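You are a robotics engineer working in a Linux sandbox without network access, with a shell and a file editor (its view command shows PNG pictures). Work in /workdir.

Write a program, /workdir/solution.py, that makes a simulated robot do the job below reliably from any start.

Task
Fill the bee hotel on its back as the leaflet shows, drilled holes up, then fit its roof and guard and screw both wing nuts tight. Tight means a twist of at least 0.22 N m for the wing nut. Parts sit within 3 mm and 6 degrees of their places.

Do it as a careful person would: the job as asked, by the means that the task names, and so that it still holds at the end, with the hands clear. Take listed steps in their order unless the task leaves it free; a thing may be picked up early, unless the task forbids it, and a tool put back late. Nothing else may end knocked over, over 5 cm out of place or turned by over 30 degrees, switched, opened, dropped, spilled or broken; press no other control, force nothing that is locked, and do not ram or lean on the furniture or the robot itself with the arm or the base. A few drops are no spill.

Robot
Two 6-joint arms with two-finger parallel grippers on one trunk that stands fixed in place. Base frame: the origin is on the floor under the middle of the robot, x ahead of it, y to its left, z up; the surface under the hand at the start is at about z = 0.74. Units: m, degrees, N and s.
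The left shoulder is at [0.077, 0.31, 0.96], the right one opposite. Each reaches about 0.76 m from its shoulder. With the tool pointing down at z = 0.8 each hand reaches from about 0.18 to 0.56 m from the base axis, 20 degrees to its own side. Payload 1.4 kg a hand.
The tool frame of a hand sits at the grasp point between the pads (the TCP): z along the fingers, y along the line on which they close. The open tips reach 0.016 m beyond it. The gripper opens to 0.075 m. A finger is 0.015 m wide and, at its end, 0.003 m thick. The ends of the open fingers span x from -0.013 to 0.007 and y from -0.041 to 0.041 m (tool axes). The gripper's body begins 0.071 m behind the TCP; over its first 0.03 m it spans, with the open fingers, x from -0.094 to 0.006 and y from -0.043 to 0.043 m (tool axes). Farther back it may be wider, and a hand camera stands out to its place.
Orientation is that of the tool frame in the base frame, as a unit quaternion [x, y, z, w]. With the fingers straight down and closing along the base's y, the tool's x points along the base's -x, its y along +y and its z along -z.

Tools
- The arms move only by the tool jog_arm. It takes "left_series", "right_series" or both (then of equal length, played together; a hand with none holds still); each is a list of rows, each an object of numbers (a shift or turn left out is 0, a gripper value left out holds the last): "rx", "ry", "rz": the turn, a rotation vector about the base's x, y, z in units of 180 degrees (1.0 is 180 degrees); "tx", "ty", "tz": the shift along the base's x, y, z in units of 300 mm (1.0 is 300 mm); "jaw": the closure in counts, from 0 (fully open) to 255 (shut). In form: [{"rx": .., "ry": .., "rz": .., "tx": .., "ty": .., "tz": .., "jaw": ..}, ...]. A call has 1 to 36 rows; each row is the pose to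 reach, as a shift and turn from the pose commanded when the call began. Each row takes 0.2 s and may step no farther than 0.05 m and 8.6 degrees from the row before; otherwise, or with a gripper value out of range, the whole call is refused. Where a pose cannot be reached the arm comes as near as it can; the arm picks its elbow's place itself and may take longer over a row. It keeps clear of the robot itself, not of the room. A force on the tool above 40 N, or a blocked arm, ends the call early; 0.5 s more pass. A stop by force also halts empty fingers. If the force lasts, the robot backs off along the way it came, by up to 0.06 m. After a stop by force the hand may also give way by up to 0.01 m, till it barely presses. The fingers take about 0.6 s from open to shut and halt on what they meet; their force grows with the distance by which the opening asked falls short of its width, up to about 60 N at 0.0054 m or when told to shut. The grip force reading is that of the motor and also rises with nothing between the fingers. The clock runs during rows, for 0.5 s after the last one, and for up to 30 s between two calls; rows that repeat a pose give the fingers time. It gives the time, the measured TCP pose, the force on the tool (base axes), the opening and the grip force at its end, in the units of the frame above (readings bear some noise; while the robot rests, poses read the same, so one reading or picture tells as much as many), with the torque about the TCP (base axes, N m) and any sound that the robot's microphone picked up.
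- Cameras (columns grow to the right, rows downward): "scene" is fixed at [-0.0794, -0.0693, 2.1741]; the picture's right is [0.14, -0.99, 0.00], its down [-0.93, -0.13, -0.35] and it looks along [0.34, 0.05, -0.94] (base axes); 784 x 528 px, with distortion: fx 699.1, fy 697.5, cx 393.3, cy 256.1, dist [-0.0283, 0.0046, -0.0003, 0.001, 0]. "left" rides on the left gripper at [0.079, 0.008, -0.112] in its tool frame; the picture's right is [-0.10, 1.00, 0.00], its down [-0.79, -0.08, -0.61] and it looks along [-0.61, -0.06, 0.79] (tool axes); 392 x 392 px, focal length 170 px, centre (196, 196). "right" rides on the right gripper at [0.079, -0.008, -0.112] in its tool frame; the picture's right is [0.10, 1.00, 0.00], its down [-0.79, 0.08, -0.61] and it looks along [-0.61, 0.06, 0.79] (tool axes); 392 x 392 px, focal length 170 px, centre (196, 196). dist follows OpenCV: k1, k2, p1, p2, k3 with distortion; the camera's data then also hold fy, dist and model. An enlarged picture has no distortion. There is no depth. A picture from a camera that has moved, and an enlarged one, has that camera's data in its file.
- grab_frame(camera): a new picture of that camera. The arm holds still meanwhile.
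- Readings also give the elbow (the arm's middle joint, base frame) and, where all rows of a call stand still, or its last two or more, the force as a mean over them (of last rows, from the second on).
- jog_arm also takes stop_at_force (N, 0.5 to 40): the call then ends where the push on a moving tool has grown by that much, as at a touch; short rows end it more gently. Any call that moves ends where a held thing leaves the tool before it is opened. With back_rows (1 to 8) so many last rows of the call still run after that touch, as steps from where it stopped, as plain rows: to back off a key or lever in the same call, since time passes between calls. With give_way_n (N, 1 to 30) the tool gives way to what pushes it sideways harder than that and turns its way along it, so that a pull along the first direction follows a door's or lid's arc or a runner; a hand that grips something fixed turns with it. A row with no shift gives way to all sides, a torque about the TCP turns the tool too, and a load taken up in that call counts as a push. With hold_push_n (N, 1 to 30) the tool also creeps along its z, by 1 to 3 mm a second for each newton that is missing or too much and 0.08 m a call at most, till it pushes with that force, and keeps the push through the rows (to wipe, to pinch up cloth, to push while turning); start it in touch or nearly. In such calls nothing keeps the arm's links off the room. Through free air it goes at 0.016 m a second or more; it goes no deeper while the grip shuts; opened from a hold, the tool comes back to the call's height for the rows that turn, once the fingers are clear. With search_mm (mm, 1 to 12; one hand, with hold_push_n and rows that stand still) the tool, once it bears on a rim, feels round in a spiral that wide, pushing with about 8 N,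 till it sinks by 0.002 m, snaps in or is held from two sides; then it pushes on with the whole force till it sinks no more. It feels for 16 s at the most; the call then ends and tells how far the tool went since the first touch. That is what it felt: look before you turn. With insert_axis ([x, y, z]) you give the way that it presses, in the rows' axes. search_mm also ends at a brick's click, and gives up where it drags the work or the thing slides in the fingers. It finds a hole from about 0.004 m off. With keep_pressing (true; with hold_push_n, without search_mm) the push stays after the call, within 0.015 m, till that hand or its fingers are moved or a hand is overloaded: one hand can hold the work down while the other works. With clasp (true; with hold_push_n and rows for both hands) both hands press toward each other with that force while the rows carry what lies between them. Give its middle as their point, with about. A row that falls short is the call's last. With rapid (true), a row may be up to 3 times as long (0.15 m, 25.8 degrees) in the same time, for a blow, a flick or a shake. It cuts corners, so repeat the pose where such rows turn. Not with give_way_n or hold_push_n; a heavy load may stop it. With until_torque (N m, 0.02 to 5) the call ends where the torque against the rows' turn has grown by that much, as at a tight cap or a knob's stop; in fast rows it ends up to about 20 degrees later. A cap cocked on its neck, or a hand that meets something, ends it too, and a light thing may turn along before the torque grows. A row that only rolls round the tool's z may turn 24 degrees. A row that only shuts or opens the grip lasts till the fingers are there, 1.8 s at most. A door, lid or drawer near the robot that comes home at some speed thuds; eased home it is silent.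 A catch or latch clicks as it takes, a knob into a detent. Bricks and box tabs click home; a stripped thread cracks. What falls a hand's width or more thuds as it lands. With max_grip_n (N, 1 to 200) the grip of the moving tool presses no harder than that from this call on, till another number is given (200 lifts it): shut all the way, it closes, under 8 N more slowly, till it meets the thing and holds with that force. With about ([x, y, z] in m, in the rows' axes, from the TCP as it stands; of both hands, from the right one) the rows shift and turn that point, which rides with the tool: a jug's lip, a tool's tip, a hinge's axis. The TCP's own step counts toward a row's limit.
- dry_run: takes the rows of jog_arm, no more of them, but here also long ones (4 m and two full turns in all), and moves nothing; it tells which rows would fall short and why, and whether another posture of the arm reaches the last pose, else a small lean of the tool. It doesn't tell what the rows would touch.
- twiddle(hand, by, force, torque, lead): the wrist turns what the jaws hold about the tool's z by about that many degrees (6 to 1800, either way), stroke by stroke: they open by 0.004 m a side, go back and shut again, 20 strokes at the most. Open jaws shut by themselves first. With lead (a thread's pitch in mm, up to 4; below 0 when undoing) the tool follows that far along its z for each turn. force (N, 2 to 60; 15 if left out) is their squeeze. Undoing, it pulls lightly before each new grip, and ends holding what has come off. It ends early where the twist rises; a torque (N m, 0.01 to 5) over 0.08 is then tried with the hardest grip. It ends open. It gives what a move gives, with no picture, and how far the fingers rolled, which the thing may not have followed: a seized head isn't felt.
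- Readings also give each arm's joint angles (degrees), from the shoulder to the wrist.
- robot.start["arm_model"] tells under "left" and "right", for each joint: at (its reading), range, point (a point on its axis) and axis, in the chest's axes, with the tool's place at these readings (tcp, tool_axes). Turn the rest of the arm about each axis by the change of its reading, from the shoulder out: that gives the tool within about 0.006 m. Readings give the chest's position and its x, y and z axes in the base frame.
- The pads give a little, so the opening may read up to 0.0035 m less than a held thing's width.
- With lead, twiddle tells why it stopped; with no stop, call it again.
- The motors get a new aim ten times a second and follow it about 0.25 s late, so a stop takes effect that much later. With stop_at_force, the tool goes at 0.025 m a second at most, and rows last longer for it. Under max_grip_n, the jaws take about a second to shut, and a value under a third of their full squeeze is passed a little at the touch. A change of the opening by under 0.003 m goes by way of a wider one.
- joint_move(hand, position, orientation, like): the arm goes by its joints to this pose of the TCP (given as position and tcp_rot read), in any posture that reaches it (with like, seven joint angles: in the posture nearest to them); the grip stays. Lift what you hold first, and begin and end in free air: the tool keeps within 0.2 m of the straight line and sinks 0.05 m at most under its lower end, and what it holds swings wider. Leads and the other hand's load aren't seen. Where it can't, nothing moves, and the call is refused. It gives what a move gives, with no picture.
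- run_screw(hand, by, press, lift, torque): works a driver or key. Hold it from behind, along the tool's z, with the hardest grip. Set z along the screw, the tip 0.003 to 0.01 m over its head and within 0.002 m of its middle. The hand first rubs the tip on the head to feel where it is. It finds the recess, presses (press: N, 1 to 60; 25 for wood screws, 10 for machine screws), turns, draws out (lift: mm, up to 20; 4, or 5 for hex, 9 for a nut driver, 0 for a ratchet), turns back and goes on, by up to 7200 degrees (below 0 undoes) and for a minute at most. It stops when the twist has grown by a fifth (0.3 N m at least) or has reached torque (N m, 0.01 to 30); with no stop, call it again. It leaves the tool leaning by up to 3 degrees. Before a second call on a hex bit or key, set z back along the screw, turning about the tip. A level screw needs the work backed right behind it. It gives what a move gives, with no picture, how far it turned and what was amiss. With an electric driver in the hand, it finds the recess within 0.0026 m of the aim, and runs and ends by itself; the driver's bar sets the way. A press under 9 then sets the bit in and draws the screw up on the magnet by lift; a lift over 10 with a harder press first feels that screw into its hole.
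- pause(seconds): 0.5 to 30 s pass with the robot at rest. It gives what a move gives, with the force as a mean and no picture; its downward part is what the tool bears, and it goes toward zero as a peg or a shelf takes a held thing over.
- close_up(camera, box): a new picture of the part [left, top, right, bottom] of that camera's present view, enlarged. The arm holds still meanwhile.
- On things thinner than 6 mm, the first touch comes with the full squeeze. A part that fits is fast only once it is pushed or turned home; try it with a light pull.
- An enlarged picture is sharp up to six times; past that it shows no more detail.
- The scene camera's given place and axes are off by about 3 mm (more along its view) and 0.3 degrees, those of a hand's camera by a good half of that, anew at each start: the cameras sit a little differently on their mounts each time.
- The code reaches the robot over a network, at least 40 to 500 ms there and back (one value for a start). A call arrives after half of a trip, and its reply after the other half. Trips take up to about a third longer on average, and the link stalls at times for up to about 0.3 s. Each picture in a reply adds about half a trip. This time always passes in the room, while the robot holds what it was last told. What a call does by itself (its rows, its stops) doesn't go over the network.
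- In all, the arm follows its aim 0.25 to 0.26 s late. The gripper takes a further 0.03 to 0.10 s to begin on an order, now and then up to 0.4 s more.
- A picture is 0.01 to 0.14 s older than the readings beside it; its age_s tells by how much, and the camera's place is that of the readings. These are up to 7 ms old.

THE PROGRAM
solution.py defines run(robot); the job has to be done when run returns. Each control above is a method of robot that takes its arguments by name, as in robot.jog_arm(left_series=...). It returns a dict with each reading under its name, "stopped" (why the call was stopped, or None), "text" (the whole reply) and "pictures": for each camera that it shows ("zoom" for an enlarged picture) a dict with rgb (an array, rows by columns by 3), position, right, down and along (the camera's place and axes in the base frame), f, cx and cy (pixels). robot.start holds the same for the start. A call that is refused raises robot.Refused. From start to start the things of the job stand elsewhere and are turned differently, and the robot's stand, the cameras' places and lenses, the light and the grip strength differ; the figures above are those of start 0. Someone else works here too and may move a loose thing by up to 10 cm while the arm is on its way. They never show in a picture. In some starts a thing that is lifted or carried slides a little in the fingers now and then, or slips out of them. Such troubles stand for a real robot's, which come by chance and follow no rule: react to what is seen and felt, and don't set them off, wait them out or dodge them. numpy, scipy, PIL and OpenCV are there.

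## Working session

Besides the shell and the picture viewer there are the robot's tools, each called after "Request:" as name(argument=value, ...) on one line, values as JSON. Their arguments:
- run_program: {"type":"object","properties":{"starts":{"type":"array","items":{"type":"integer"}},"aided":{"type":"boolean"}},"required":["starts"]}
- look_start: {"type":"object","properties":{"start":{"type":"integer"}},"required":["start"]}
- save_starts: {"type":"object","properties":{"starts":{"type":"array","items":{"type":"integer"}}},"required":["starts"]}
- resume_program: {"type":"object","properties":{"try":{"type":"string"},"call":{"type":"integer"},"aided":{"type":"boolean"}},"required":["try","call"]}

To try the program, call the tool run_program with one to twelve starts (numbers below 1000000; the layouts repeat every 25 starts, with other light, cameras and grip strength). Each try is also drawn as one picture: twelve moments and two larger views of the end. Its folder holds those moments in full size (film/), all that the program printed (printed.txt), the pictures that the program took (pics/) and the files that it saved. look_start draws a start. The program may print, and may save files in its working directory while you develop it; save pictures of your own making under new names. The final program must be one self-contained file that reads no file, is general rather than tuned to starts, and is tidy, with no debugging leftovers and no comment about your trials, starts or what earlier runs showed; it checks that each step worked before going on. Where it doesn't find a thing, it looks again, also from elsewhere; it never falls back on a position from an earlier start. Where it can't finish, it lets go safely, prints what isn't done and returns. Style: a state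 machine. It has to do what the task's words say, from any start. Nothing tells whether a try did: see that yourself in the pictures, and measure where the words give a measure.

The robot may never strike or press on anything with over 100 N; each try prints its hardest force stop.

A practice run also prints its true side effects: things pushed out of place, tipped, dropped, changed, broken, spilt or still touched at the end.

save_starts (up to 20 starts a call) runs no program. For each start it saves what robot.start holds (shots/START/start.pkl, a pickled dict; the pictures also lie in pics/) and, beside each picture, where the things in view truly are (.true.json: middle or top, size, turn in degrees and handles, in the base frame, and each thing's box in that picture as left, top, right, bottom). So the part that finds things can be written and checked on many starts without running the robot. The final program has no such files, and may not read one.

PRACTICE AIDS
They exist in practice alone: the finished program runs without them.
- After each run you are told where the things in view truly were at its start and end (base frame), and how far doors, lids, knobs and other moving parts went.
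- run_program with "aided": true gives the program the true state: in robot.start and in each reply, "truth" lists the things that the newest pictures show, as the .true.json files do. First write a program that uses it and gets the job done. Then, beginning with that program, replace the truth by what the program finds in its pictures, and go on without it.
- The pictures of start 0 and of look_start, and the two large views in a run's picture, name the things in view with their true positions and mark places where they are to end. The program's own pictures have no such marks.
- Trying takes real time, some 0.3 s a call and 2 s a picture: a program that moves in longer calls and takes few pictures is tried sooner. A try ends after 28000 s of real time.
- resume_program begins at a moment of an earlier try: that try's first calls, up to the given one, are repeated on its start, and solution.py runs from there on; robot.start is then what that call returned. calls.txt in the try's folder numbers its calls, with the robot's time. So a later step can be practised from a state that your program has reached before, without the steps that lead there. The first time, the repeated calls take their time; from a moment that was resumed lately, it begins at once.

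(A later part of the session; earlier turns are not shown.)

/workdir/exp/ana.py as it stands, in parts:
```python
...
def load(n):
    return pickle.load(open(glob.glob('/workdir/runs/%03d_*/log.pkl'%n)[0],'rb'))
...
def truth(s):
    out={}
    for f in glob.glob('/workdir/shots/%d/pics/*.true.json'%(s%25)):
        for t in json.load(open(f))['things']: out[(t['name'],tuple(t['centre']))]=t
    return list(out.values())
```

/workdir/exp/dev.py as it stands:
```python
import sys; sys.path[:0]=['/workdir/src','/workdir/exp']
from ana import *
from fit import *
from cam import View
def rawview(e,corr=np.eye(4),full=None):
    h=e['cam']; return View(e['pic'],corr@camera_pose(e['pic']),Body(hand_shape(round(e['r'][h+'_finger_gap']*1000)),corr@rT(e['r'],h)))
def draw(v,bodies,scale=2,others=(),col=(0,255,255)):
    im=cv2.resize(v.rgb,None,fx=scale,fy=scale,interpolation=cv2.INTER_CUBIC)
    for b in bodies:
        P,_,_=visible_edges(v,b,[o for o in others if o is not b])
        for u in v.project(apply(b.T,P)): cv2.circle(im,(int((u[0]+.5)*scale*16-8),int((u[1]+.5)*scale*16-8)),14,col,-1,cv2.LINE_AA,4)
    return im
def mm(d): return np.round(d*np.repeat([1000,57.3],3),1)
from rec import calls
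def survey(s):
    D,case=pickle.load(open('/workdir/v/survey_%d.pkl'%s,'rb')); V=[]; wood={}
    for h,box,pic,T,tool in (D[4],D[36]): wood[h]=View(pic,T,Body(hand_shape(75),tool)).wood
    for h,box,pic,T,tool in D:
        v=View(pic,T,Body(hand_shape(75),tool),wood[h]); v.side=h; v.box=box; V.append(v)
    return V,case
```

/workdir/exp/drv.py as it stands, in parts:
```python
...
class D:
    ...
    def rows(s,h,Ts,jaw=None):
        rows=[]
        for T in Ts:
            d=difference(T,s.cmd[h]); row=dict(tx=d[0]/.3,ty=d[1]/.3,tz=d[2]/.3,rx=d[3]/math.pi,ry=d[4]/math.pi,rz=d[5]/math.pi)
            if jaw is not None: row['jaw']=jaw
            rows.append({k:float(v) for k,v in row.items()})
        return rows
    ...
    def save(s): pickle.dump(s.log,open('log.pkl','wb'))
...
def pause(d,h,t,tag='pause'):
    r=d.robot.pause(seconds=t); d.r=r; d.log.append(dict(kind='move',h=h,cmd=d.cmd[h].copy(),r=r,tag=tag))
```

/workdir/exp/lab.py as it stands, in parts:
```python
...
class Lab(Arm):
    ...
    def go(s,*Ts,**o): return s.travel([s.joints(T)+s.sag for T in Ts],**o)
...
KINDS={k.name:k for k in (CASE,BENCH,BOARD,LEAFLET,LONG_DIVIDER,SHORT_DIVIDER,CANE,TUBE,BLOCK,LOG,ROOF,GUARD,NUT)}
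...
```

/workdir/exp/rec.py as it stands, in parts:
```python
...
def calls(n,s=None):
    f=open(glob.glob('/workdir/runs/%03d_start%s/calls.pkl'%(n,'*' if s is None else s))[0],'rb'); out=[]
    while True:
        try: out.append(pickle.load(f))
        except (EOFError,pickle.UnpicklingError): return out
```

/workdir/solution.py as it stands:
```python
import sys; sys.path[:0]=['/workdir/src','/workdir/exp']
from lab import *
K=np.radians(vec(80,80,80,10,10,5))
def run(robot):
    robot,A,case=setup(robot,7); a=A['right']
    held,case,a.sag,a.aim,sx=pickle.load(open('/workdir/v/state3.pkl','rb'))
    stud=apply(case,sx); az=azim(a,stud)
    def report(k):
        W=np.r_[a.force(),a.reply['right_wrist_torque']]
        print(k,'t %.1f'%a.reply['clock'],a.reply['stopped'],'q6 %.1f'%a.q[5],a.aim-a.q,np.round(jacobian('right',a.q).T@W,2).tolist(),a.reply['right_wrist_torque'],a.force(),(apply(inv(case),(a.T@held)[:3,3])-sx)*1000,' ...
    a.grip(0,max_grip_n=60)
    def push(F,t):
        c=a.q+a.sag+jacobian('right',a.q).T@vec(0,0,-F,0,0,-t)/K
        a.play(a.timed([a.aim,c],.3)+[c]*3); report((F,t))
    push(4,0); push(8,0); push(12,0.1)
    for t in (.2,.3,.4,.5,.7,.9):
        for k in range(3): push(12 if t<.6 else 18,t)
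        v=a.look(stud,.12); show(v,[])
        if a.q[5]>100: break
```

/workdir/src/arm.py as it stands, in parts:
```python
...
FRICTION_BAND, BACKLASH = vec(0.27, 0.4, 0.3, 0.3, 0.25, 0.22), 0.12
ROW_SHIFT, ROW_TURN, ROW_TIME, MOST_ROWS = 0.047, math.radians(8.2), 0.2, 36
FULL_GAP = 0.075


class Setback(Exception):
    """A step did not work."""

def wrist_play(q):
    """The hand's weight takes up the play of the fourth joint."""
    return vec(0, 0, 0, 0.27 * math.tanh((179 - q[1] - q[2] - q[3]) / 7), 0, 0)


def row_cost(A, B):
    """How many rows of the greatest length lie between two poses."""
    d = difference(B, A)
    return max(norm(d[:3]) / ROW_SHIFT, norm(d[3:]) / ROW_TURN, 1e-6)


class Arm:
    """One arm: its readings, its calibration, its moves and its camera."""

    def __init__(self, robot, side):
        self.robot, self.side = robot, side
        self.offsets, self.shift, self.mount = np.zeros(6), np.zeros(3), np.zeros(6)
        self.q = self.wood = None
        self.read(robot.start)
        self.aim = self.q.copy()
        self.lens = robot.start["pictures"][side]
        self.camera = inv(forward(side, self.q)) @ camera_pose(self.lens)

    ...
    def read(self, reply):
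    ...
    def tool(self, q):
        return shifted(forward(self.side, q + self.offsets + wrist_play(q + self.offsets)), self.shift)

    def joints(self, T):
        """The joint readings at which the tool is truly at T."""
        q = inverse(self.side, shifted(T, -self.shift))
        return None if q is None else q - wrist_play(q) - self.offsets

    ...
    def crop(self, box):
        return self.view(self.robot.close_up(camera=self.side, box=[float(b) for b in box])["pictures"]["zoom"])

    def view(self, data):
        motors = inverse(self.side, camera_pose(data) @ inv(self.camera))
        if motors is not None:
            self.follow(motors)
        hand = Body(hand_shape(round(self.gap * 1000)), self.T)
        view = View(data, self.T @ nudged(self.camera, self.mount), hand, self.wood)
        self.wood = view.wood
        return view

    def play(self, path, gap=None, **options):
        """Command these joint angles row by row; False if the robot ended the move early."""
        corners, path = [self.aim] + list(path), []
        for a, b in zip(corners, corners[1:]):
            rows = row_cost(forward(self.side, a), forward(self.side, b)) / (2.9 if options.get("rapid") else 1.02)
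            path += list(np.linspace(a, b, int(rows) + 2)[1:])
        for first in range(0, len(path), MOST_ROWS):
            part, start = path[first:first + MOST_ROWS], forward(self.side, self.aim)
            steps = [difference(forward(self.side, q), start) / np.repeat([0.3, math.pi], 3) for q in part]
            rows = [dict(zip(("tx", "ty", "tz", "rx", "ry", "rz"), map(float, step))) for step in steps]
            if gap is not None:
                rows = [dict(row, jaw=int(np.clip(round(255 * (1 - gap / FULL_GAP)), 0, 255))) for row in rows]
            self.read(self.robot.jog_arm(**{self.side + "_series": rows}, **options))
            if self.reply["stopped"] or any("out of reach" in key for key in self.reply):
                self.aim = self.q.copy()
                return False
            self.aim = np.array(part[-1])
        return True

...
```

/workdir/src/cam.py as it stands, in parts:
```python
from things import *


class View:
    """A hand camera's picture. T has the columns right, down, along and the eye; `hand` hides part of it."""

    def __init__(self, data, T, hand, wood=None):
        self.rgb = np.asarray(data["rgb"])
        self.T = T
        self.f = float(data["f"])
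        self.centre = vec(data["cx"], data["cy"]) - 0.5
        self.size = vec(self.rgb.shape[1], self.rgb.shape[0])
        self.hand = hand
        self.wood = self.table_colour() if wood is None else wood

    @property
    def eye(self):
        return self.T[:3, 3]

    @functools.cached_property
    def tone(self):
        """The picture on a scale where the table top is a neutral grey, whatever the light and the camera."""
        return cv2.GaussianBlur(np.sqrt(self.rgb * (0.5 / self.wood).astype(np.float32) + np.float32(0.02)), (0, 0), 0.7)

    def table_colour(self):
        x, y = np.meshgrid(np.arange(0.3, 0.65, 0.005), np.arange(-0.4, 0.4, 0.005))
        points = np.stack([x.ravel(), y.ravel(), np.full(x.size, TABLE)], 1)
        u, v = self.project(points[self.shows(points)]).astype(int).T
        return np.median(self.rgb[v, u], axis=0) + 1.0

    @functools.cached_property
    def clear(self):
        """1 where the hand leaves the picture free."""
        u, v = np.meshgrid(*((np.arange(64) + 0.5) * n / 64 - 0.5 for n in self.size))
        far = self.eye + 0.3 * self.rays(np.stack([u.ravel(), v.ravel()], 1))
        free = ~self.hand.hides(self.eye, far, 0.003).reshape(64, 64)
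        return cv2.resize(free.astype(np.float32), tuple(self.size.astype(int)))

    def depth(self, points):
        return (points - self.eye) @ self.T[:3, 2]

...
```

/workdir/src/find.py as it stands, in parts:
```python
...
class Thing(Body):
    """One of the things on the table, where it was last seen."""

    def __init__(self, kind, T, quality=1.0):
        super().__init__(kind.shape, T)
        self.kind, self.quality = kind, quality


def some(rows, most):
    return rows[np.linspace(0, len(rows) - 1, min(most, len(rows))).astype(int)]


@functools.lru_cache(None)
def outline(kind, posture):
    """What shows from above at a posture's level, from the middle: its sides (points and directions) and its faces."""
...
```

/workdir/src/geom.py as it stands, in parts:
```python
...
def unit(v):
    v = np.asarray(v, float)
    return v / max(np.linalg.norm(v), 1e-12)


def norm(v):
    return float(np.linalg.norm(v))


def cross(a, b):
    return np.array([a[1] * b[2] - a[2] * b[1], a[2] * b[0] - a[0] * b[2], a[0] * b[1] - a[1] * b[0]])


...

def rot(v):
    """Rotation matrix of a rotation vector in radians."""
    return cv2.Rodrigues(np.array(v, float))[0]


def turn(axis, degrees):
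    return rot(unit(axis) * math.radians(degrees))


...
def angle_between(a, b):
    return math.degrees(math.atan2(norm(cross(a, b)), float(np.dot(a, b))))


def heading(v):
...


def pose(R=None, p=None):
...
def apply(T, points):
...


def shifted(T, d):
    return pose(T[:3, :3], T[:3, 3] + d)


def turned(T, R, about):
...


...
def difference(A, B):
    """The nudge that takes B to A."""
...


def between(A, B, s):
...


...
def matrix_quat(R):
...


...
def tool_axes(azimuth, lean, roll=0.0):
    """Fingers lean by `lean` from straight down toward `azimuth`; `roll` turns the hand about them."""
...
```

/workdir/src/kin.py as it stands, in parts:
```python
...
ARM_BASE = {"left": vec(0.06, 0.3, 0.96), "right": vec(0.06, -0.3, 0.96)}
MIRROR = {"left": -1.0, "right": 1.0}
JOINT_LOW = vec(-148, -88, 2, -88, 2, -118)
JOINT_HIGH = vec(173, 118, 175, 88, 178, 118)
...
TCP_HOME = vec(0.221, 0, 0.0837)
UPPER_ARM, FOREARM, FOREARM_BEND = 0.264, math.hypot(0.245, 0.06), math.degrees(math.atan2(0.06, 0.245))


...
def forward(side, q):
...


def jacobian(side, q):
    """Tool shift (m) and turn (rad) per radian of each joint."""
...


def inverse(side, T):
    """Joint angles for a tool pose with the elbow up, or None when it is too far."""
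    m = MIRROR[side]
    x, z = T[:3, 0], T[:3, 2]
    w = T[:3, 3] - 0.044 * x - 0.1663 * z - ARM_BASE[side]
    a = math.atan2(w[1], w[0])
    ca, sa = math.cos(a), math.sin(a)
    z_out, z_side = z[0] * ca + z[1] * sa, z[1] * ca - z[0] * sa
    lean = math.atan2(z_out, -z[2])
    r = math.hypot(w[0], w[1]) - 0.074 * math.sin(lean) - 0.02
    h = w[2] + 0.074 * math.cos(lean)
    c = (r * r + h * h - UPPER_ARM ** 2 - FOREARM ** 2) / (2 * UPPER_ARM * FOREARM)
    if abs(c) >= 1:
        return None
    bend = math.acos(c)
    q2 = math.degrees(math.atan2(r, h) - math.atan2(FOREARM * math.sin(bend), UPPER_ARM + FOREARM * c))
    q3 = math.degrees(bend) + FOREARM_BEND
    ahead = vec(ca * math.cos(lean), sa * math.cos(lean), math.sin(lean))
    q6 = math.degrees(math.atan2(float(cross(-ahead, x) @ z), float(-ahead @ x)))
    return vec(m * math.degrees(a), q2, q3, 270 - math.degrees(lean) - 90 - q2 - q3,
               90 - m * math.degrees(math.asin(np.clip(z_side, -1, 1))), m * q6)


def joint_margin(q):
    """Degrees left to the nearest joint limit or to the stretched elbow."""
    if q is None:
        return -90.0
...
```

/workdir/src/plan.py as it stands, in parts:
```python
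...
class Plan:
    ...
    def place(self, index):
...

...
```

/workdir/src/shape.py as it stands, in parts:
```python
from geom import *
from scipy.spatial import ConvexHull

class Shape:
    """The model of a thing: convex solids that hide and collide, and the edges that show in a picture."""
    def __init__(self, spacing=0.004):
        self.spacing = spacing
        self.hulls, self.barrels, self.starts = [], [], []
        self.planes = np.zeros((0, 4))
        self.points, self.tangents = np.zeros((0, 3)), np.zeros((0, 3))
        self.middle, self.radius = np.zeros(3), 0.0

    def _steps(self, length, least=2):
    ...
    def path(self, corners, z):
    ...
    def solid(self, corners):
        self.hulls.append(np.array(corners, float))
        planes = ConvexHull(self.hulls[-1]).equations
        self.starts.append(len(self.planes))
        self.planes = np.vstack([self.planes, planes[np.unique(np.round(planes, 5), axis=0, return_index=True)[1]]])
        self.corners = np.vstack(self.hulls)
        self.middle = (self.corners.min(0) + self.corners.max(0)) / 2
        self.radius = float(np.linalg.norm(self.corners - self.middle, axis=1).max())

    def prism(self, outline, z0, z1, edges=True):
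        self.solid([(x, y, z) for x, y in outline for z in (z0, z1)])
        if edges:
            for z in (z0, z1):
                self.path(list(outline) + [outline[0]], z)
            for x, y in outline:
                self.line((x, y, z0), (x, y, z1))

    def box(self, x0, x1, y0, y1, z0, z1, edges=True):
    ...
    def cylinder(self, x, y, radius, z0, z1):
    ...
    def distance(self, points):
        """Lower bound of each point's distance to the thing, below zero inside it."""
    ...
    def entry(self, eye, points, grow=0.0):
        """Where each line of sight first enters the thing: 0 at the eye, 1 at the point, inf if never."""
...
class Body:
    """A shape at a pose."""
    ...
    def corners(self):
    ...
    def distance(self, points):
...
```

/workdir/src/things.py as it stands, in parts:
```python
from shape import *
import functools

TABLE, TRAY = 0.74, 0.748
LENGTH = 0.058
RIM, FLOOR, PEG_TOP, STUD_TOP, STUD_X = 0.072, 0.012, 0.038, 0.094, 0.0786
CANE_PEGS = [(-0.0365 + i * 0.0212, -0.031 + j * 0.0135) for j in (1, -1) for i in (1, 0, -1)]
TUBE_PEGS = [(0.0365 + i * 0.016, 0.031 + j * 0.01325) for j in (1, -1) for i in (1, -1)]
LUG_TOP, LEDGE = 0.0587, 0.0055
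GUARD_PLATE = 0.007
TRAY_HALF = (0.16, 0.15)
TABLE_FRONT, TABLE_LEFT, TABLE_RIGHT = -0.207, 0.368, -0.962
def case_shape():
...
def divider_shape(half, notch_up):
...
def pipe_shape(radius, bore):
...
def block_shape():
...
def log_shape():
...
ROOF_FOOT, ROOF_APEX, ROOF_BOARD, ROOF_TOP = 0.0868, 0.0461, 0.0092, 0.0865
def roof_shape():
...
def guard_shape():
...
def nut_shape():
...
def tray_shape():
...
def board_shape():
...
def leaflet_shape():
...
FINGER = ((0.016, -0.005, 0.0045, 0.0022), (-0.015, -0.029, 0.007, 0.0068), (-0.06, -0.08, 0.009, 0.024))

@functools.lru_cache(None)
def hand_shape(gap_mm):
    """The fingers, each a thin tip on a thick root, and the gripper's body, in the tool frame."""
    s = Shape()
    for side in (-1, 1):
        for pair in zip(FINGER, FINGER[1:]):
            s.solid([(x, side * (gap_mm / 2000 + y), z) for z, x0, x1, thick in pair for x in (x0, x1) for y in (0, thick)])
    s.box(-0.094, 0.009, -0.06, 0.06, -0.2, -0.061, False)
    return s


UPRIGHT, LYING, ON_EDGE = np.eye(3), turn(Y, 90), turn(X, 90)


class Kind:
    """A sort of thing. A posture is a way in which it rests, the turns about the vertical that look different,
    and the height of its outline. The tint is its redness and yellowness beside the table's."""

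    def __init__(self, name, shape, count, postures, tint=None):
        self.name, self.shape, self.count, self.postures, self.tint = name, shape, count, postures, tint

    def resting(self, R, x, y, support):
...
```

```bash
cd /workdir; cat runs/020_start7/solution.py; cat runs/020_start7/printed.txt | head -20; cat runs/017_start7/printed.txt | head -24
```

```text
import sys; sys.path[:0]=['/workdir/src','/workdir/exp']
from lab import *
def run(robot):
    robot,A,case=setup(robot,7); a=A['right']; W=found(7)
    held,case,a.sag,a.aim,F=pickle.load(open('/workdir/v/state.pkl','rb'))
    a.grip(.03); T=a.T; a.glide(T,shifted(T,.06*Z),.08)
    guard=Body(GUARD.shape,case@pose(None,RIM*Z))
    th=[t for t in W if t.kind is NUT][0]
    G=a.best([th.T@pose(tool_axes(az,0),vec(0,0,.003+.016)) for az in (0,180)])
    held0=held=pick(a,th,G,.035,size=.09,lift=.115,h=.035)
    stud=min((apply(case,vec(k*STUD_X,0,STUD_TOP)) for k in (-1,1)),key=lambda p:p[1]); sx=apply(inv(case),stud)
    R=tool_axes(azim(a,stud),0,0)
    goal=lambda z:pose(R@held[:3,:3],apply(case,sx+z*Z))
    a.go(goal(.03)@inv(held),rest=0)
    for k in range(2):
        print('settle',a.settle(goal(.008)@inv(held),.0007,2))
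        v=a.look(stud,.22); c=fit_edges([v],GUARD.shape,case@pose(None,RIM*Z),spread(.003,.002,.5,1),.003); show(v,[c])
        print('guard',mm(difference(c.T,case@pose(None,RIM*Z))),c.quality)
        f,c2=look_held(a,NUT.shape,held0,c.T@pose(None,-RIM*Z),stud+.005*Z,.07,[guard]); held=inv(a.T)@f.T; case=c.T@pose(None,-RIM*Z)
        print('rel',(apply(inv(case),f.T[:3,3])-sx)*1000,'%.2f'%(f.quality),mm(difference(held,held0)))
    T0=a.T
    for z in (-.002,-.015):
        T1=goal(z)@inv(held); a.glide(T0,T1,.015,rest=1); T0=T1
        f,c=look_held(a,NUT.shape,held,case,stud,.07,[guard])
        print(z,'rel',(apply(inv(case),f.T[:3,3])-sx)*1000,'arm',(apply(inv(case),(a.T@held)[:3,3])-sx)*1000,a.force())
    pickle.dump((held,case,a.sag,a.aim,sx),open('/workdir/v/state2.pkl','wb'))
    r=robot.twiddle(hand='right',by=720,force=15,torque=.3,lead=1.0); a.read(r); print('\n'.join(l for l in r['text'].split('\n') if not l.startswith(('left','chest'))))
    print((apply(inv(case),(a.T@held)[:3,3])-sx)*1000); show(a.look(stud,.07),[])
refit [-3.2  1.6 -0.2  0.5  0.9  3.9] 0.31
at grip [ 5.5 -0.8 17.5 -0.2 -1.6  0.1] gap 0.0 [11.3 -2.9 17.  -0.5 -2.8  0.2]
settle [-0.1  0.5 -0.3 -0.  -0.   0.1]
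guard [-2.5  1.7 -0.1 -0.1  0.3  0.2] 0.8632487724305425
rel [1.2 2.9 8.4] 0.26 [-0.9 -0.8 -0.8  0.1 -0.3 -0.1]
settle [ 0.5 -0.6 -0.8  0.1 -0.1 -0. ]
guard [ 1.2 -1.1 -0.2  0.1  0.2 -0.2] 0.863769391484254
rel [-0.6 -1.1  5.8] 0.19 [-0.5 -0.8  0.9 -0.4 -0.2  0.5]
-0.002 rel [-0.1 -2.  -1. ] arm [-0.4 -1.3 -1.8] [-1.2 -0.3 -0.5]
-0.015 rel [  1.7  -2.9 -13.9] arm [  0.4  -2.4 -14. ] [-0.3 -0.4  1.1]
clock: 253.9
right_position: [0.3637, -0.0972, 0.8585]
right_tcp_rot: [-0.282, 0.959, 0.0, 0.026]
right_ft_force: [-1.0, -0.9, -1.1]
right_mean force: [-0.93, -0.57, -0.31]
right_wrist_torque: [-0.03, 0.01, 0.01]
right_finger_gap: 0.0
right_grasp_force: 35.3
right_joint angles: [34.0, 31.7, 0.0, 91.4, 53.9, 90.9, 1.2]
right_elbow: [0.1913, -0.2099, 1.1843]
q [-1.6 59.3 57.6 62.1 90.5 90.1]
[-1.1  0.2 -1.5 -0.1  0.4 -0.1]
refit [0.3 0.5 2.4 0.2 0.1 0.1] 0.8818860868793346
at grip [ 0.5 -0.2 -0.  -0.1 -0.1  0. ]
gap 0.0071 [ 0.1  0.   2.2  0.   0.2 -0. ]
settle [-0.8  0.   0.7 -0.1 -0.1 -0. ] [-0.1  0.  -0.3  0.2 -0.1  0.1]
rel [-0.2  1.  84.8 -0.   0.2  0.2] 0.73 0.81 [-19.2  -0.1  51.3]
settle [0.1 0.7 0.1 0.2 0.1 0. ] [ 0.  -0.1  0.  -0.1 -0.1 -0.1]
rel [-3.  -0.2 89.6 -0.8  0.9 -0.6] 0.84 0.81 [-16.9  -0.3  45.7]
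settle [-0.1  0.8 -0.8  0.3  0.1  0.1] [ 0.1 -0.2 -0.2 -0.2 -0.2 -0.1]
rel [-1.4  0.1 85.4 -0.3  0.2  0. ] 0.88 0.82 [-16.3  -0.2  43.1]
0.002 rel [-1.6  0.  80.   0.1 -0.  -0.1] arm [-1.2 -0.  78.9  0.  -0.1 -0.1] [0.1 1.  0.3]
-0.006 rel [-5.   0.2 73.4  0.2  0.2 -0.1] arm [-3.2 -0.6 73.7  0.   0.2 -0.1] [-1.8  3.1  1.4]
-0.02 rel [-6.4  0.4 67.6  0.1 -1.5 -0. ] arm [-5.  -1.1 67.1  0.1  0.3 -0.1] [0.1 1.5 4.7]
```

```bash
cd /workdir; python -c "
import json;d=json.load(open('shots/0/pics/000_scene.true.json'));print(d['things'][0]);print(d['things'][-1])"; cat runs/018_start7/printed.txt | head -14;  cat runs/019_start7/printed.txt | head -14; sed -n 3,40p runs/019_start7/solution.py; python - <<'E'
from PIL import Image
im=Image.open('/workdir/start0/pics/000_scene.png'); print(im.size)
im.crop((250,130,560,360)).resize((930,690),Image.LANCZOS).save('/workdir/v/b.png')
E
```

```text
{'name': 'hotel case', 'centre': [0.501, -0.04, 0.787], 'size': [0.17, 0.157, 0.094], 'yaw': 89.0, 'tilt': 0, 'foot_top_z': [0.74, 0.834], 'box': [375, 184, 457, 270]}
{'name': 'birch log', 'centre': [0.724, 0.253, 0.769], 'size': [0.05, 0.05, 0.058], 'yaw': 136.0, 'tilt': 0, 'foot_top_z': [0.74, 0.798], 'box': [293, 110, 317, 142]}
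[(array([ 445., -495.,  747.]), np.float64(0.9999997971226077)), (array([ 247., -394.,  750.]), np.float64(-0.2923041529717981))]
refit [ 0.1  1.4  1.2  0.4  0.4 -0. ] 0.89
at grip [-1.  -0.6  0.1 -0.3  0.1 -0.1] gap 0.0115 [-1.2 -0.5 -0.6 -0.2  0.  -0. ]
settle [-1.9 -0.2 -1.5 -0.1  0.4 -0.1]
rel [  1.1  -2.2 101.9  -1.5  -0.1  -0.4] 0.87 0.75 [ 0.6  0.4 -0.4 -1.  -0.2 -0.1]
settle [-0.5 -0.5  0.1  0.1  0.  -0.1]
rel [ -0.1  -1.6 104.3   0.3  -0.3   0.1] 0.87 0.74 [ 0.6  0.4 -0.6 -0.7 -0.  -0.1]
-0.008 rel [-0.6  0.1 87.  -0.5  0.1  0.1] arm [-0.7 -0.3 87.6  0.1 -0.1  0.1] [ 0.   2.4 -0.2]
-0.026 rel [-1.2 -0.2 72.  -0.7  0.1 -0.1] arm [-0.4 -0.4 73.   0.1 -0.1 -0. ] [-1.5 -1.4 -1.3]
def run(robot):
    robot,A,case=setup(robot,7); a=A['right']; a.resync(); W=found(7)
    th=[t for t in W if t.kind is GUARD][0]; print([(np.round(t.T[:3,3]*1000),t.T[2,2]) for t in W if t.kind is NUT])
    opts=[(th.T@pose(tool_axes(az,0),vec(0,0,.0085+.016)),pose(turn(Z,f))) for az in (0,180) for f in (0,180)]
    G,F=max(opts,key=lambda o:min(joint_margin(a.joints(o[0])),joint_margin(a.joints(case@pose(None,.1*Z)@o[1]@inv(th.T)@o[0]))))
    a.go(grip_at(vec(.33,-.4,.98),0,25,0),rest=0)
    held0=held=pick(a,th,G,.03,size=.3,lift=.115)
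    goal=lambda z:case@pose(None,vec(0,0,STUD_TOP+z))@F
    a.go(shifted(goal(.03)@inv(held),0*Z),rest=0)
    for k in range(2):
        print('settle',a.settle(goal(.01)@inv(held),.0007,2))
        f,c=look_held(a,GUARD.shape,held0,case,goal(0)[:3,3]+.02*a.T[:3,0],.27); held=inv(a.T)@f.T; case=c.T
        print('rel',mm(difference(inv(case)@f.T,F)),'%.2f %.2f'%(f.quality,c.quality),mm(difference(held,held0)))
    T0=a.T
    for z in (-.008,-.026):
        T1=goal(z)@inv(held); a.glide(T0,T1,.015,rest=1); T0=T1
        f,c=look_held(a,GUARD.shape,held,case,goal(0)[:3,3]+.02*a.T[:3,0],.27)
        print(z,'rel',mm(difference(inv(c.T)@f.T,F)),'arm',mm(difference(inv(case)@a.T@held,F)),a.force())
    pickle.dump((held,case,a.sag,a.aim,F),open('/workdir/v/state.pkl','wb'))
(784, 528)
```

View /workdir/v/b.png

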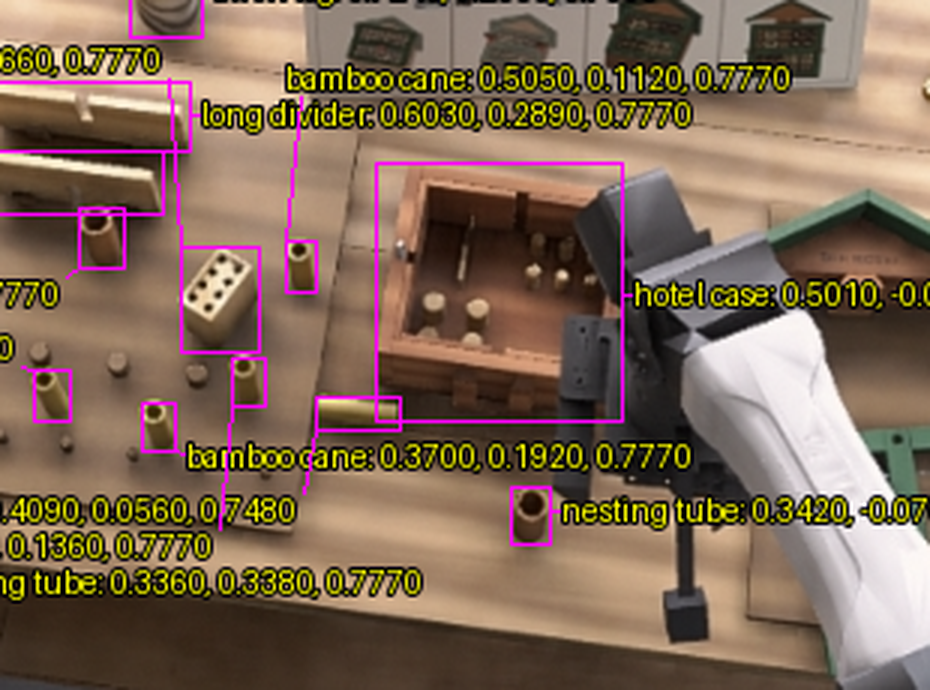

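```bash
cd /workdir; cp -r src /workdir/v/src_old; python - <<'E'
import re
def sub(path,a,b):
    s=open(path).read(); assert a in s,(path,a); open(path,'w').write(s.replace(a,b,1))
sub('src/geom.py','''def shifted(T, d):
    return pose(T[:3, :3], T[:3, 3] + d)
''','''def carried(poses, points):
    """The points as each of many poses places them."""
    return np.asarray(points, float) @ np.swapaxes(poses[..., :3, :3], -1, -2) + poses[..., None, :3, 3]


def shifted(T, d):
    step = np.zeros((*np.shape(d)[:-1], 4, 4))
    step[..., :3, 3] = d
    return T + step
''')
sub('src/geom.py','''def rot(v):''','''def excess(value, limit, scale):
    """A cost that is zero up to the limit and one at `scale` beyond it."""
    return (np.maximum(value - limit, 0) / scale) ** 2


def some(rows, most):
    return rows[np.linspace(0, len(rows) - 1, min(most, len(rows))).astype(int)]


def rot(v):''')
sub('src/find.py','''def some(rows, most):
    return rows[np.linspace(0, len(rows) - 1, min(most, len(rows))).astype(int)]


''','')
s=open('src/kin.py').read()
s=s[:s.index('def inverse')]+'''def inverse(side, T):
    """Joint angles for one or many tool poses, with the elbow up; NaN where a pose is too far."""
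    m = MIRROR[side]
    x, z = T[..., :3, 0], T[..., :3, 2]
    w = T[..., :3, 3] - 0.044 * x - 0.1663 * z - ARM_BASE[side]
    a = np.arctan2(w[..., 1], w[..., 0])
    ca, sa = np.cos(a), np.sin(a)
    z_out, z_side = z[..., 0] * ca + z[..., 1] * sa, z[..., 1] * ca - z[..., 0] * sa
    lean = np.arctan2(z_out, -z[..., 2])
    r = np.hypot(w[..., 0], w[..., 1]) - 0.074 * np.sin(lean) - 0.02
    h = w[..., 2] + 0.074 * np.cos(lean)
    c = (r * r + h * h - UPPER_ARM ** 2 - FOREARM ** 2) / (2 * UPPER_ARM * FOREARM)
    bend = np.arccos(np.where(np.abs(c) < 1, c, np.nan))
    shoulder = np.arctan2(r, h) - np.arctan2(FOREARM * np.sin(bend), UPPER_ARM + FOREARM * c)
    elbow = bend + FOREARM_BEND
    ahead = np.stack([ca * np.cos(lean), sa * np.cos(lean), np.sin(lean)], -1)
    roll = np.arctan2((ahead * T[..., :3, 1]).sum(-1), -(ahead * x).sum(-1))
    return np.degrees(np.stack([m * a, shoulder, elbow, math.pi - lean - shoulder - elbow,
                                math.pi / 2 - m * np.arcsin(np.clip(z_side, -1, 1)), m * roll], -1))


def joint_margin(q):
    """Degrees left to the nearest joint limit or to the stretched elbow."""
    margin = np.minimum(np.minimum(q - JOINT_LOW, JOINT_HIGH - q).min(-1), (q[..., 2] - STRETCHED) / 2)
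    return np.nan_to_num(margin, nan=-90.0)
'''
s=s.replace('math.degrees(math.atan2(0.06, 0.245))','math.atan2(0.06, 0.245)\nSTRETCHED = 22.0')
open('src/kin.py','w').write(s)
sub('src/shape.py','''    def prism(self''','''    @functools.cached_property
    def spheres(self):
        """Its outer corners and balls that fill it, as rows of x, y, z and radius."""
        step = max(0.008, self.radius / 7)
        low, high = self.corners.min(0), self.corners.max(0)
        axes = [np.linspace(a + min(step, b - a) / 2, b - min(step, b - a) / 2, round((b - a) / step + 0.5)) for a, b in zip(low, high)]
        grid = np.stack(np.meshgrid(*axes), -1).reshape(-1, 3)
        grid = grid[self.distance(grid) < 0]
        balls = np.column_stack([grid, np.minimum((grid - low).min(1), (high - grid).min(1)).clip(0, step / 2)])
        outer = some(self.corners[ConvexHull(self.corners).vertices], 32)
        return np.vstack([balls, np.column_stack([outer, np.zeros(len(outer))])])

    def prism(self''')
sub('src/shape.py','''        self.middle = (self.corners.min(0) + self.corners.max(0)) / 2
''','''        self.half = np.ptp(self.corners, axis=0) / 2
        self.middle = self.corners.min(0) + self.half
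''')
sub('src/shape.py','from scipy.spatial import ConvexHull','import functools\nfrom scipy.spatial import ConvexHull')
sub('src/shape.py',"        self.middle, self.radius = np.zeros(3), 0.0\n","        self.corners, self.middle, self.half, self.radius = np.zeros((0, 3)), np.zeros(3), np.zeros(3), 0.0\n")
E
python - <<'E'
import sys; sys.path[:0]=['/workdir/src']
from kin import *
r=np.random.default_rng(0); Q=r.uniform([-60,0,40,-60,30,-110],[60,60,120,80,150,110],(200,6))
for side in ARM_BASE:
    T=np.array([forward(side,q) for q in Q]); e=np.abs(inverse(side,T)-Q).max(1); print((e<1e-6).mean(), inverse(side,T[0])-Q[0], joint_margin(Q[0]))
E
```

```text
0.995 [ 0.00000000e+00 -1.06581410e-14  2.84217094e-14 -4.26325641e-14
 -2.84217094e-14  0.00000000e+00] 10.638940957447787
0.995 [ 0.00000000e+00 -1.06581410e-14  2.84217094e-14 -4.26325641e-14
 -2.84217094e-14  0.00000000e+00] 10.638940957447787
```

```bash
cd /workdir; python - <<'E'
s=open('src/things.py').read()
s=s[:s.index('UPRIGHT, LYING, ON_EDGE')].replace('import functools\n','')
s+='''@functools.lru_cache(None)
def hand_spheres(gap_mm, camera_side):
    """Balls that fill the hand, as rows of x, y, z and radius in the tool frame."""
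    rows, table = [], np.array(FINGER)[::-1].T
    for z in (0.0147, 0.01, 0.004, -0.003, -0.011, -0.02, -0.03, -0.042, -0.054):
        x0, x1, thick = (np.interp(z, table[0], column) for column in table[1:])
        for x in np.linspace(x0 + thick / 2, x1 - thick / 2, round((x1 - x0) / max(0.004, 1.2 * thick)) + 1):
            rows += [(x, side * (gap_mm / 2000 + thick / 2), z, thick / 2) for side in (-1, 1)]
    rows += [(x, y, -0.076, 0.02) for x in (-0.08, -0.056, -0.032, -0.008) for y in (-0.032, -0.011, 0.011, 0.032)]
    rows += [(-0.08, 0, -0.103, 0.018)] + [(x, 0, -0.128, 0.01) for x in (0.01, 0.035, 0.06)]
    rows += [(-0.044, 0, z, 0.04) for z in (-0.11, -0.14, -0.17, -0.2, -0.24)]
    return np.array(rows + [(0.087, camera_side * 0.008, -0.124, 0.019)])


def trunk_shape():
    s = Shape()
    s.box(-0.3, 0.155, -0.435, 0.435, 0.6, 0.89, False)
    for y in (-0.3, 0.3):
        s.cylinder(0.06, y, 0.065, 0.885, 1.025)
    return s
'''
open('src/things.py','w').write(s)
open('src/kinds.py','w').write('''from things import *

UPRIGHT, LYING, ON_EDGE = np.eye(3), turn(Y, 90), turn(X, 90)
END_OVER_END = pose(turn(Y, 180), LENGTH * Z)
HALF_TURN = range(0, 180, 12)
SKEWS = vec(0, -7, 7, -14, 14, -21, 21, -28, 28)


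class Grip:
    """A pinch at a point of a thing, which lies `beyond` the TCP. The fingers slant from its axis toward `way`.

    T is the hand's pose in the thing's frame. Shut from a skewed pose, the pads turn the thing to match."""

    def __init__(self, width, point, way, slant, beyond=0.008, cost=0.0, frame=np.eye(4)):
        R, point = tool_axes(way, slant), vec(*point)
        T = pose(R, point - beyond * R[:, 2])
        self.skewed = frame @ np.array([turned(T, turn(cross(R[:, 1], Z), skew), point) for skew in SKEWS])
        self.T, self.width, self.cost = self.skewed[0], width, cost


def top_grips(widths, frames=(np.eye(4),)):
    """Pinches near the top of a filling, for its width across each way."""
    return [Grip(width, (0, 0, LENGTH - depth), way, slant, beyond, cost, frame)
            for way, width in widths.items() for frame in frames for slant in range(-90, 91, 5)
            for depth, beyond, cost in ((0.004, 0.008, 0.4), (0.008, 0.011, 0.8), (0.018, 0.0105, 0.2), (0.018, 0.006, 0.0))]


def divider_grips():
    return [Grip(0.0078, (x, 0, LENGTH - depth), 0, slant, cost=cost + abs(x) * 20)
            for x in (-0.04, -0.02, 0.02, 0.04) for slant in range(-30, 31, 10) for depth, cost in ((0.011, 0), (0.005, 0.5))]


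def case_grips():
    spots = [(0.0157, (x, b * 0.0662), 0) for x in (-0.04, -0.014, 0.014, 0.04) for b in (-1, 1)]
    spots += [(0.0159, (a * 0.077, y), 90) for y in (-0.03, 0.03) for a in (-1, 1)]
    return [Grip(width, (*point, RIM - depth), way + back, slant, cost=cost + 30 * min(map(abs, point)))
            for width, point, way in spots for back in (0, 180) for slant in range(-20, 41, 10)
            for depth, cost in ((0.014, 0), (0.004, 4))]


def roof_grips():
    grips = []
    for a in (-1, 1):
        along = unit([a * ROOF_FOOT, -ROOF_APEX, 0])
        ridge = vec(0, ROOF_APEX + ROOF_BOARD / abs(along[0]) / 2, ROOF_TOP - 0.011)
        grips += [Grip(ROOF_BOARD, ridge + away * along, heading(along) + back, slant, cost=40 * away)
                  for away in (0.025, 0.04, 0.055) for back in (0, 180) for slant in range(-30, 51, 10)]
    return grips


def nut_grips():
    hub = [Grip(0.0144, (0, 0, 0.011), 0, slant) for slant in range(-30, 31, 10)]
    wings = [Grip(0.0354, (0, 0, 0.0135), 90, way * slant, 0.0125, 2.0) for way in (-1, 1) for slant in range(50, 116, 5)]
    return hub + wings


class Kind:
    """A sort of thing. A posture is a way in which it rests, the turns about the vertical that look different,
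    and the height of its outline. The tint is its redness and yellowness beside the table's."""

    def __init__(self, name, shape, postures, tint=None, grips=(), turns=1, reversible=False, weight=0.0, squeeze=20):
        self.name, self.shape, self.postures, self.tint = name, shape, postures, tint
        self.grips, self.weight, self.squeeze = grips, weight, squeeze
        self.symmetries = np.array([pose(turn(Z, 360 * k / turns)) @ flip for k in range(turns)
                                    for flip in (np.eye(4), END_OVER_END)[:1 + reversible]])

    def resting(self, R, x, y, support):
        """Its pose when it rests, turned by R, with its middle over (x, y)."""
        middle = R @ self.shape.middle
        return pose(R, vec(x - middle[0], y - middle[1], support - (self.shape.corners @ R[2]).min()))


def round_postures(radius):
    return [(UPRIGHT, [0], LENGTH), (LYING, HALF_TURN, 1.2 * radius)]


BOTH_ENDS = (np.eye(4), END_OVER_END)
DIVIDER_POSTURES = [(UPRIGHT, range(0, 180, 3), LENGTH)]
TRUNK = Kind("trunk", trunk_shape(), [])
BENCH = Kind("tray", tray_shape(), [(UPRIGHT, np.arange(-6, 6.1, 0.75), 0.004)])
BOARD = Kind("parts board", board_shape(), [(UPRIGHT, np.arange(-15, 15.1, 1.5), 0.008)])
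LEAFLET = Kind("leaflet", leaflet_shape(), [(UPRIGHT, np.arange(-25, 25.1, 1), 0.003)], (-0.1, -0.1))
CASE = Kind("case", case_shape(), [(UPRIGHT, range(0, 180, 6), RIM)], (0.1, -0.02), case_grips(), weight=5.4, squeeze=60)
LONG_DIVIDER = Kind("long divider", divider_shape(0.0735, True), DIVIDER_POSTURES, None, divider_grips(), 2, weight=0.3)
SHORT_DIVIDER = Kind("short divider", divider_shape(0.0625, False), DIVIDER_POSTURES, None, divider_grips(), 2, weight=0.3)
CANE = Kind("bamboo cane", pipe_shape(0.009, 0.0054), round_postures(0.009), (0.01, 0.2), top_grips({0: 0.018}), 24, True)
TUBE = Kind("nesting tube", pipe_shape(0.012, 0.0089), round_postures(0.012), (0.08, 0.07), top_grips({0: 0.024}), 24, True)
BLOCK = Kind("drilled block", block_shape(), [(UPRIGHT, HALF_TURN, LENGTH), (LYING, HALF_TURN, 0.029), (ON_EDGE, HALF_TURN, 0.051)],
             None, top_grips({0: 0.0508, 90: 0.0288}, BOTH_ENDS), 2, weight=0.4, squeeze=35)
LOG = Kind("birch log", log_shape(), round_postures(0.025), None, top_grips({0: 0.05}, BOTH_ENDS), 24, weight=0.6, squeeze=35)
ROOF = Kind("roof", roof_shape(), [(UPRIGHT, range(0, 360, 4), ROOF_TOP)], (-0.3, 0.0), roof_grips(), weight=2.0, squeeze=55)
GUARD = Kind("guard", guard_shape(), [(UPRIGHT, range(0, 180, 4), GUARD_PLATE)], (-0.3, 0.0),
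             [Grip(0.0112, (0, 0, 0.018), 0, slant) for slant in range(-20, 31, 10)], 2, weight=0.5, squeeze=35)
NUT = Kind("wing nut", nut_shape(), [(UPRIGHT, HALF_TURN, 0.014), (turn(X, 107), range(0, 360, 15), 0.009)], (0.03, 0.25),
           nut_grips(), 2)
GROUND, FIXED, DRILLED = (BENCH, BOARD), (TRUNK, BENCH, BOARD, LEAFLET), (BLOCK, LOG)


class Place:
    """Where a part belongs, in the case's frame. Above that it is free of the case from the height `entry` on,
    and it may be let go at any of the heights in `releases`."""

    def __init__(self, kind, point, entry=RIM - FLOOR, releases=(0.0, 0.006, 0.013), yaws=(0,)):
        self.kind, self.T, self.entry, self.releases = kind, pose(turn(Z, yaws[0]), point), entry, releases
        self.turns = np.array([pose(turn(Z, yaw - yaws[0])) @ same for yaw in yaws for same in kind.symmetries])


PLACES = ([Place(LONG_DIVIDER, (0, 0, FLOOR), releases=[0]), Place(SHORT_DIVIDER, (0, 0, FLOOR), releases=[0], yaws=[90])]
          + [Place(CANE, (*peg, FLOOR)) for peg in CANE_PEGS] + [Place(TUBE, (*peg, FLOOR)) for peg in TUBE_PEGS]
          + [Place(BLOCK, (x, -0.031, FLOOR)) for x in (0.0196, 0.0534)] + [Place(LOG, (-0.0365, 0.031, FLOOR))]
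          + [Place(ROOF, (0, 0.083, LEDGE), LUG_TOP - LEDGE, [0]), Place(GUARD, (0, 0, RIM), STUD_TOP - RIM, [0])]
          + [Place(NUT, (a * STUD_X, 0, RIM + GUARD_PLATE), 0.015, [0.006], range(0, 180, 15)) for a in (1, -1)])
ROOF_PLACE = next(place for place in PLACES if place.kind is ROOF)
''')
s=open('src/cam.py').read().replace('from things import','from kinds import'); open('src/cam.py','w').write(s)

s=open('src/arm.py').read()
s=s.replace('''FULL_GAP = 0.075
''','''STIFFNESS = np.radians([80, 80, 80, 10, 10, 5])
SHAKES = np.outer([1.2, -1, 0.8, -0.65, 0.5, -0.4, 0.3, -0.2, 0, 0, 0, 0], [0.6, 1, -1, 1, 0.7, 0.7])
FULL_GAP = 0.075
NO_PUSH = np.zeros(6)
''')
s=s.replace('''def wrist_play(q):
    """The hand's weight takes up the play of the fourth joint."""
    return vec(0, 0, 0, 0.27 * math.tanh((179 - q[1] - q[2] - q[3]) / 7), 0, 0)
''','''class Slip(Setback):
    """What the hand held has left it."""


class Load:
    """A thing in the hand: its pose in the tool frame, its width between the pads, and the weight that the arm bears."""

    def __init__(self, thing, T, width):
        self.thing, self.T, self.width, self.weight = thing, T, width, 0.0


def wrist_play(q):
    """The hand's weight takes up the play of the fourth joint."""
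    return np.multiply.outer(0.27 * np.tanh((179 - q[..., 1:4].sum(-1)) / 7), np.eye(6)[3])
''')
s=s.replace("self.q = self.wood = None\n","self.q = self.wood = self.load = None\n        self.sag = np.zeros(6)\n")
s=s.replace("return None if q is None else q - wrist_play(q) - self.offsets","return q - wrist_play(q) - self.offsets")
s=s.replace("if motors is not None:","if np.isfinite(motors).all():")
s=s[:s.index("    def play(self")]+'''    def spheres(self, gap=None):
        return hand_spheres(round(1000 * (self.gap if gap is None else gap)), -MIRROR[self.side])

    def station(self, radius, azimuth, lean, height):
        """Joint angles that put the camera at this distance from the shoulder's axis, `azimuth` to the outer side."""
        R = tool_axes(-MIRROR[self.side] * azimuth, lean)
        eye = ARM_BASE[self.side] * (1, 1, 0) + turn(Z, -MIRROR[self.side] * azimuth) @ vec(radius, 0, height)
        return self.joints(pose(R, eye - R @ self.camera[:3, 3]))

    def command(self, q, push=NO_PUSH):
        """What to ask of the soft joints so that they rest at q, bear the load and exert the push (force, torque)."""
        if self.load is not None and self.load.weight:
            lever = forward(self.side, q)[:3, :3] @ apply(self.load.T, self.load.thing.shape.middle)
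            push = push + self.load.weight * np.append(Z, cross(lever, Z))
        return q + self.sag + (jacobian(self.side, q).T @ push / STIFFNESS if push.any() else 0)

    def play(self, path, gap=None, **options):
        """Command these joint angles row by row; False if the twist asked for ended the move."""
        if not np.isfinite(path).all():
            raise Setback("the way is out of reach")
        corners, path = [self.aim] + list(np.clip(path, JOINT_LOW, JOINT_HIGH)), []
        for a, b in zip(corners, corners[1:]):
            rows = row_cost(forward(self.side, a), forward(self.side, b)) / (2.9 if options.get("rapid") else 1.02)
            path += list(np.linspace(a, b, int(rows) + 2)[1:])
        for first in range(0, len(path), MOST_ROWS):
            part, start = path[first:first + MOST_ROWS], forward(self.side, self.aim)
            steps = [difference(forward(self.side, q), start) / np.repeat([0.3, math.pi], 3) for q in part]
            rows = [dict(zip(("tx", "ty", "tz", "rx", "ry", "rz"), map(float, step))) for step in steps]
            if gap is not None:
                rows = [dict(row, jaw=int(np.clip(round(255 * (1 - gap / FULL_GAP)), 0, 255))) for row in rows]
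            self.read(self.robot.jog_arm(**{self.side + "_series": rows}, **options))
            stop = self.reply["stopped"] or next((key for key in self.reply if "out of reach" in key), None)
            self.aim = self.q.copy() if stop else part[-1]
            if stop and "until_torque" in options and "torque grew" in stop:
                return False
            self.check_load(stop)
            if stop:
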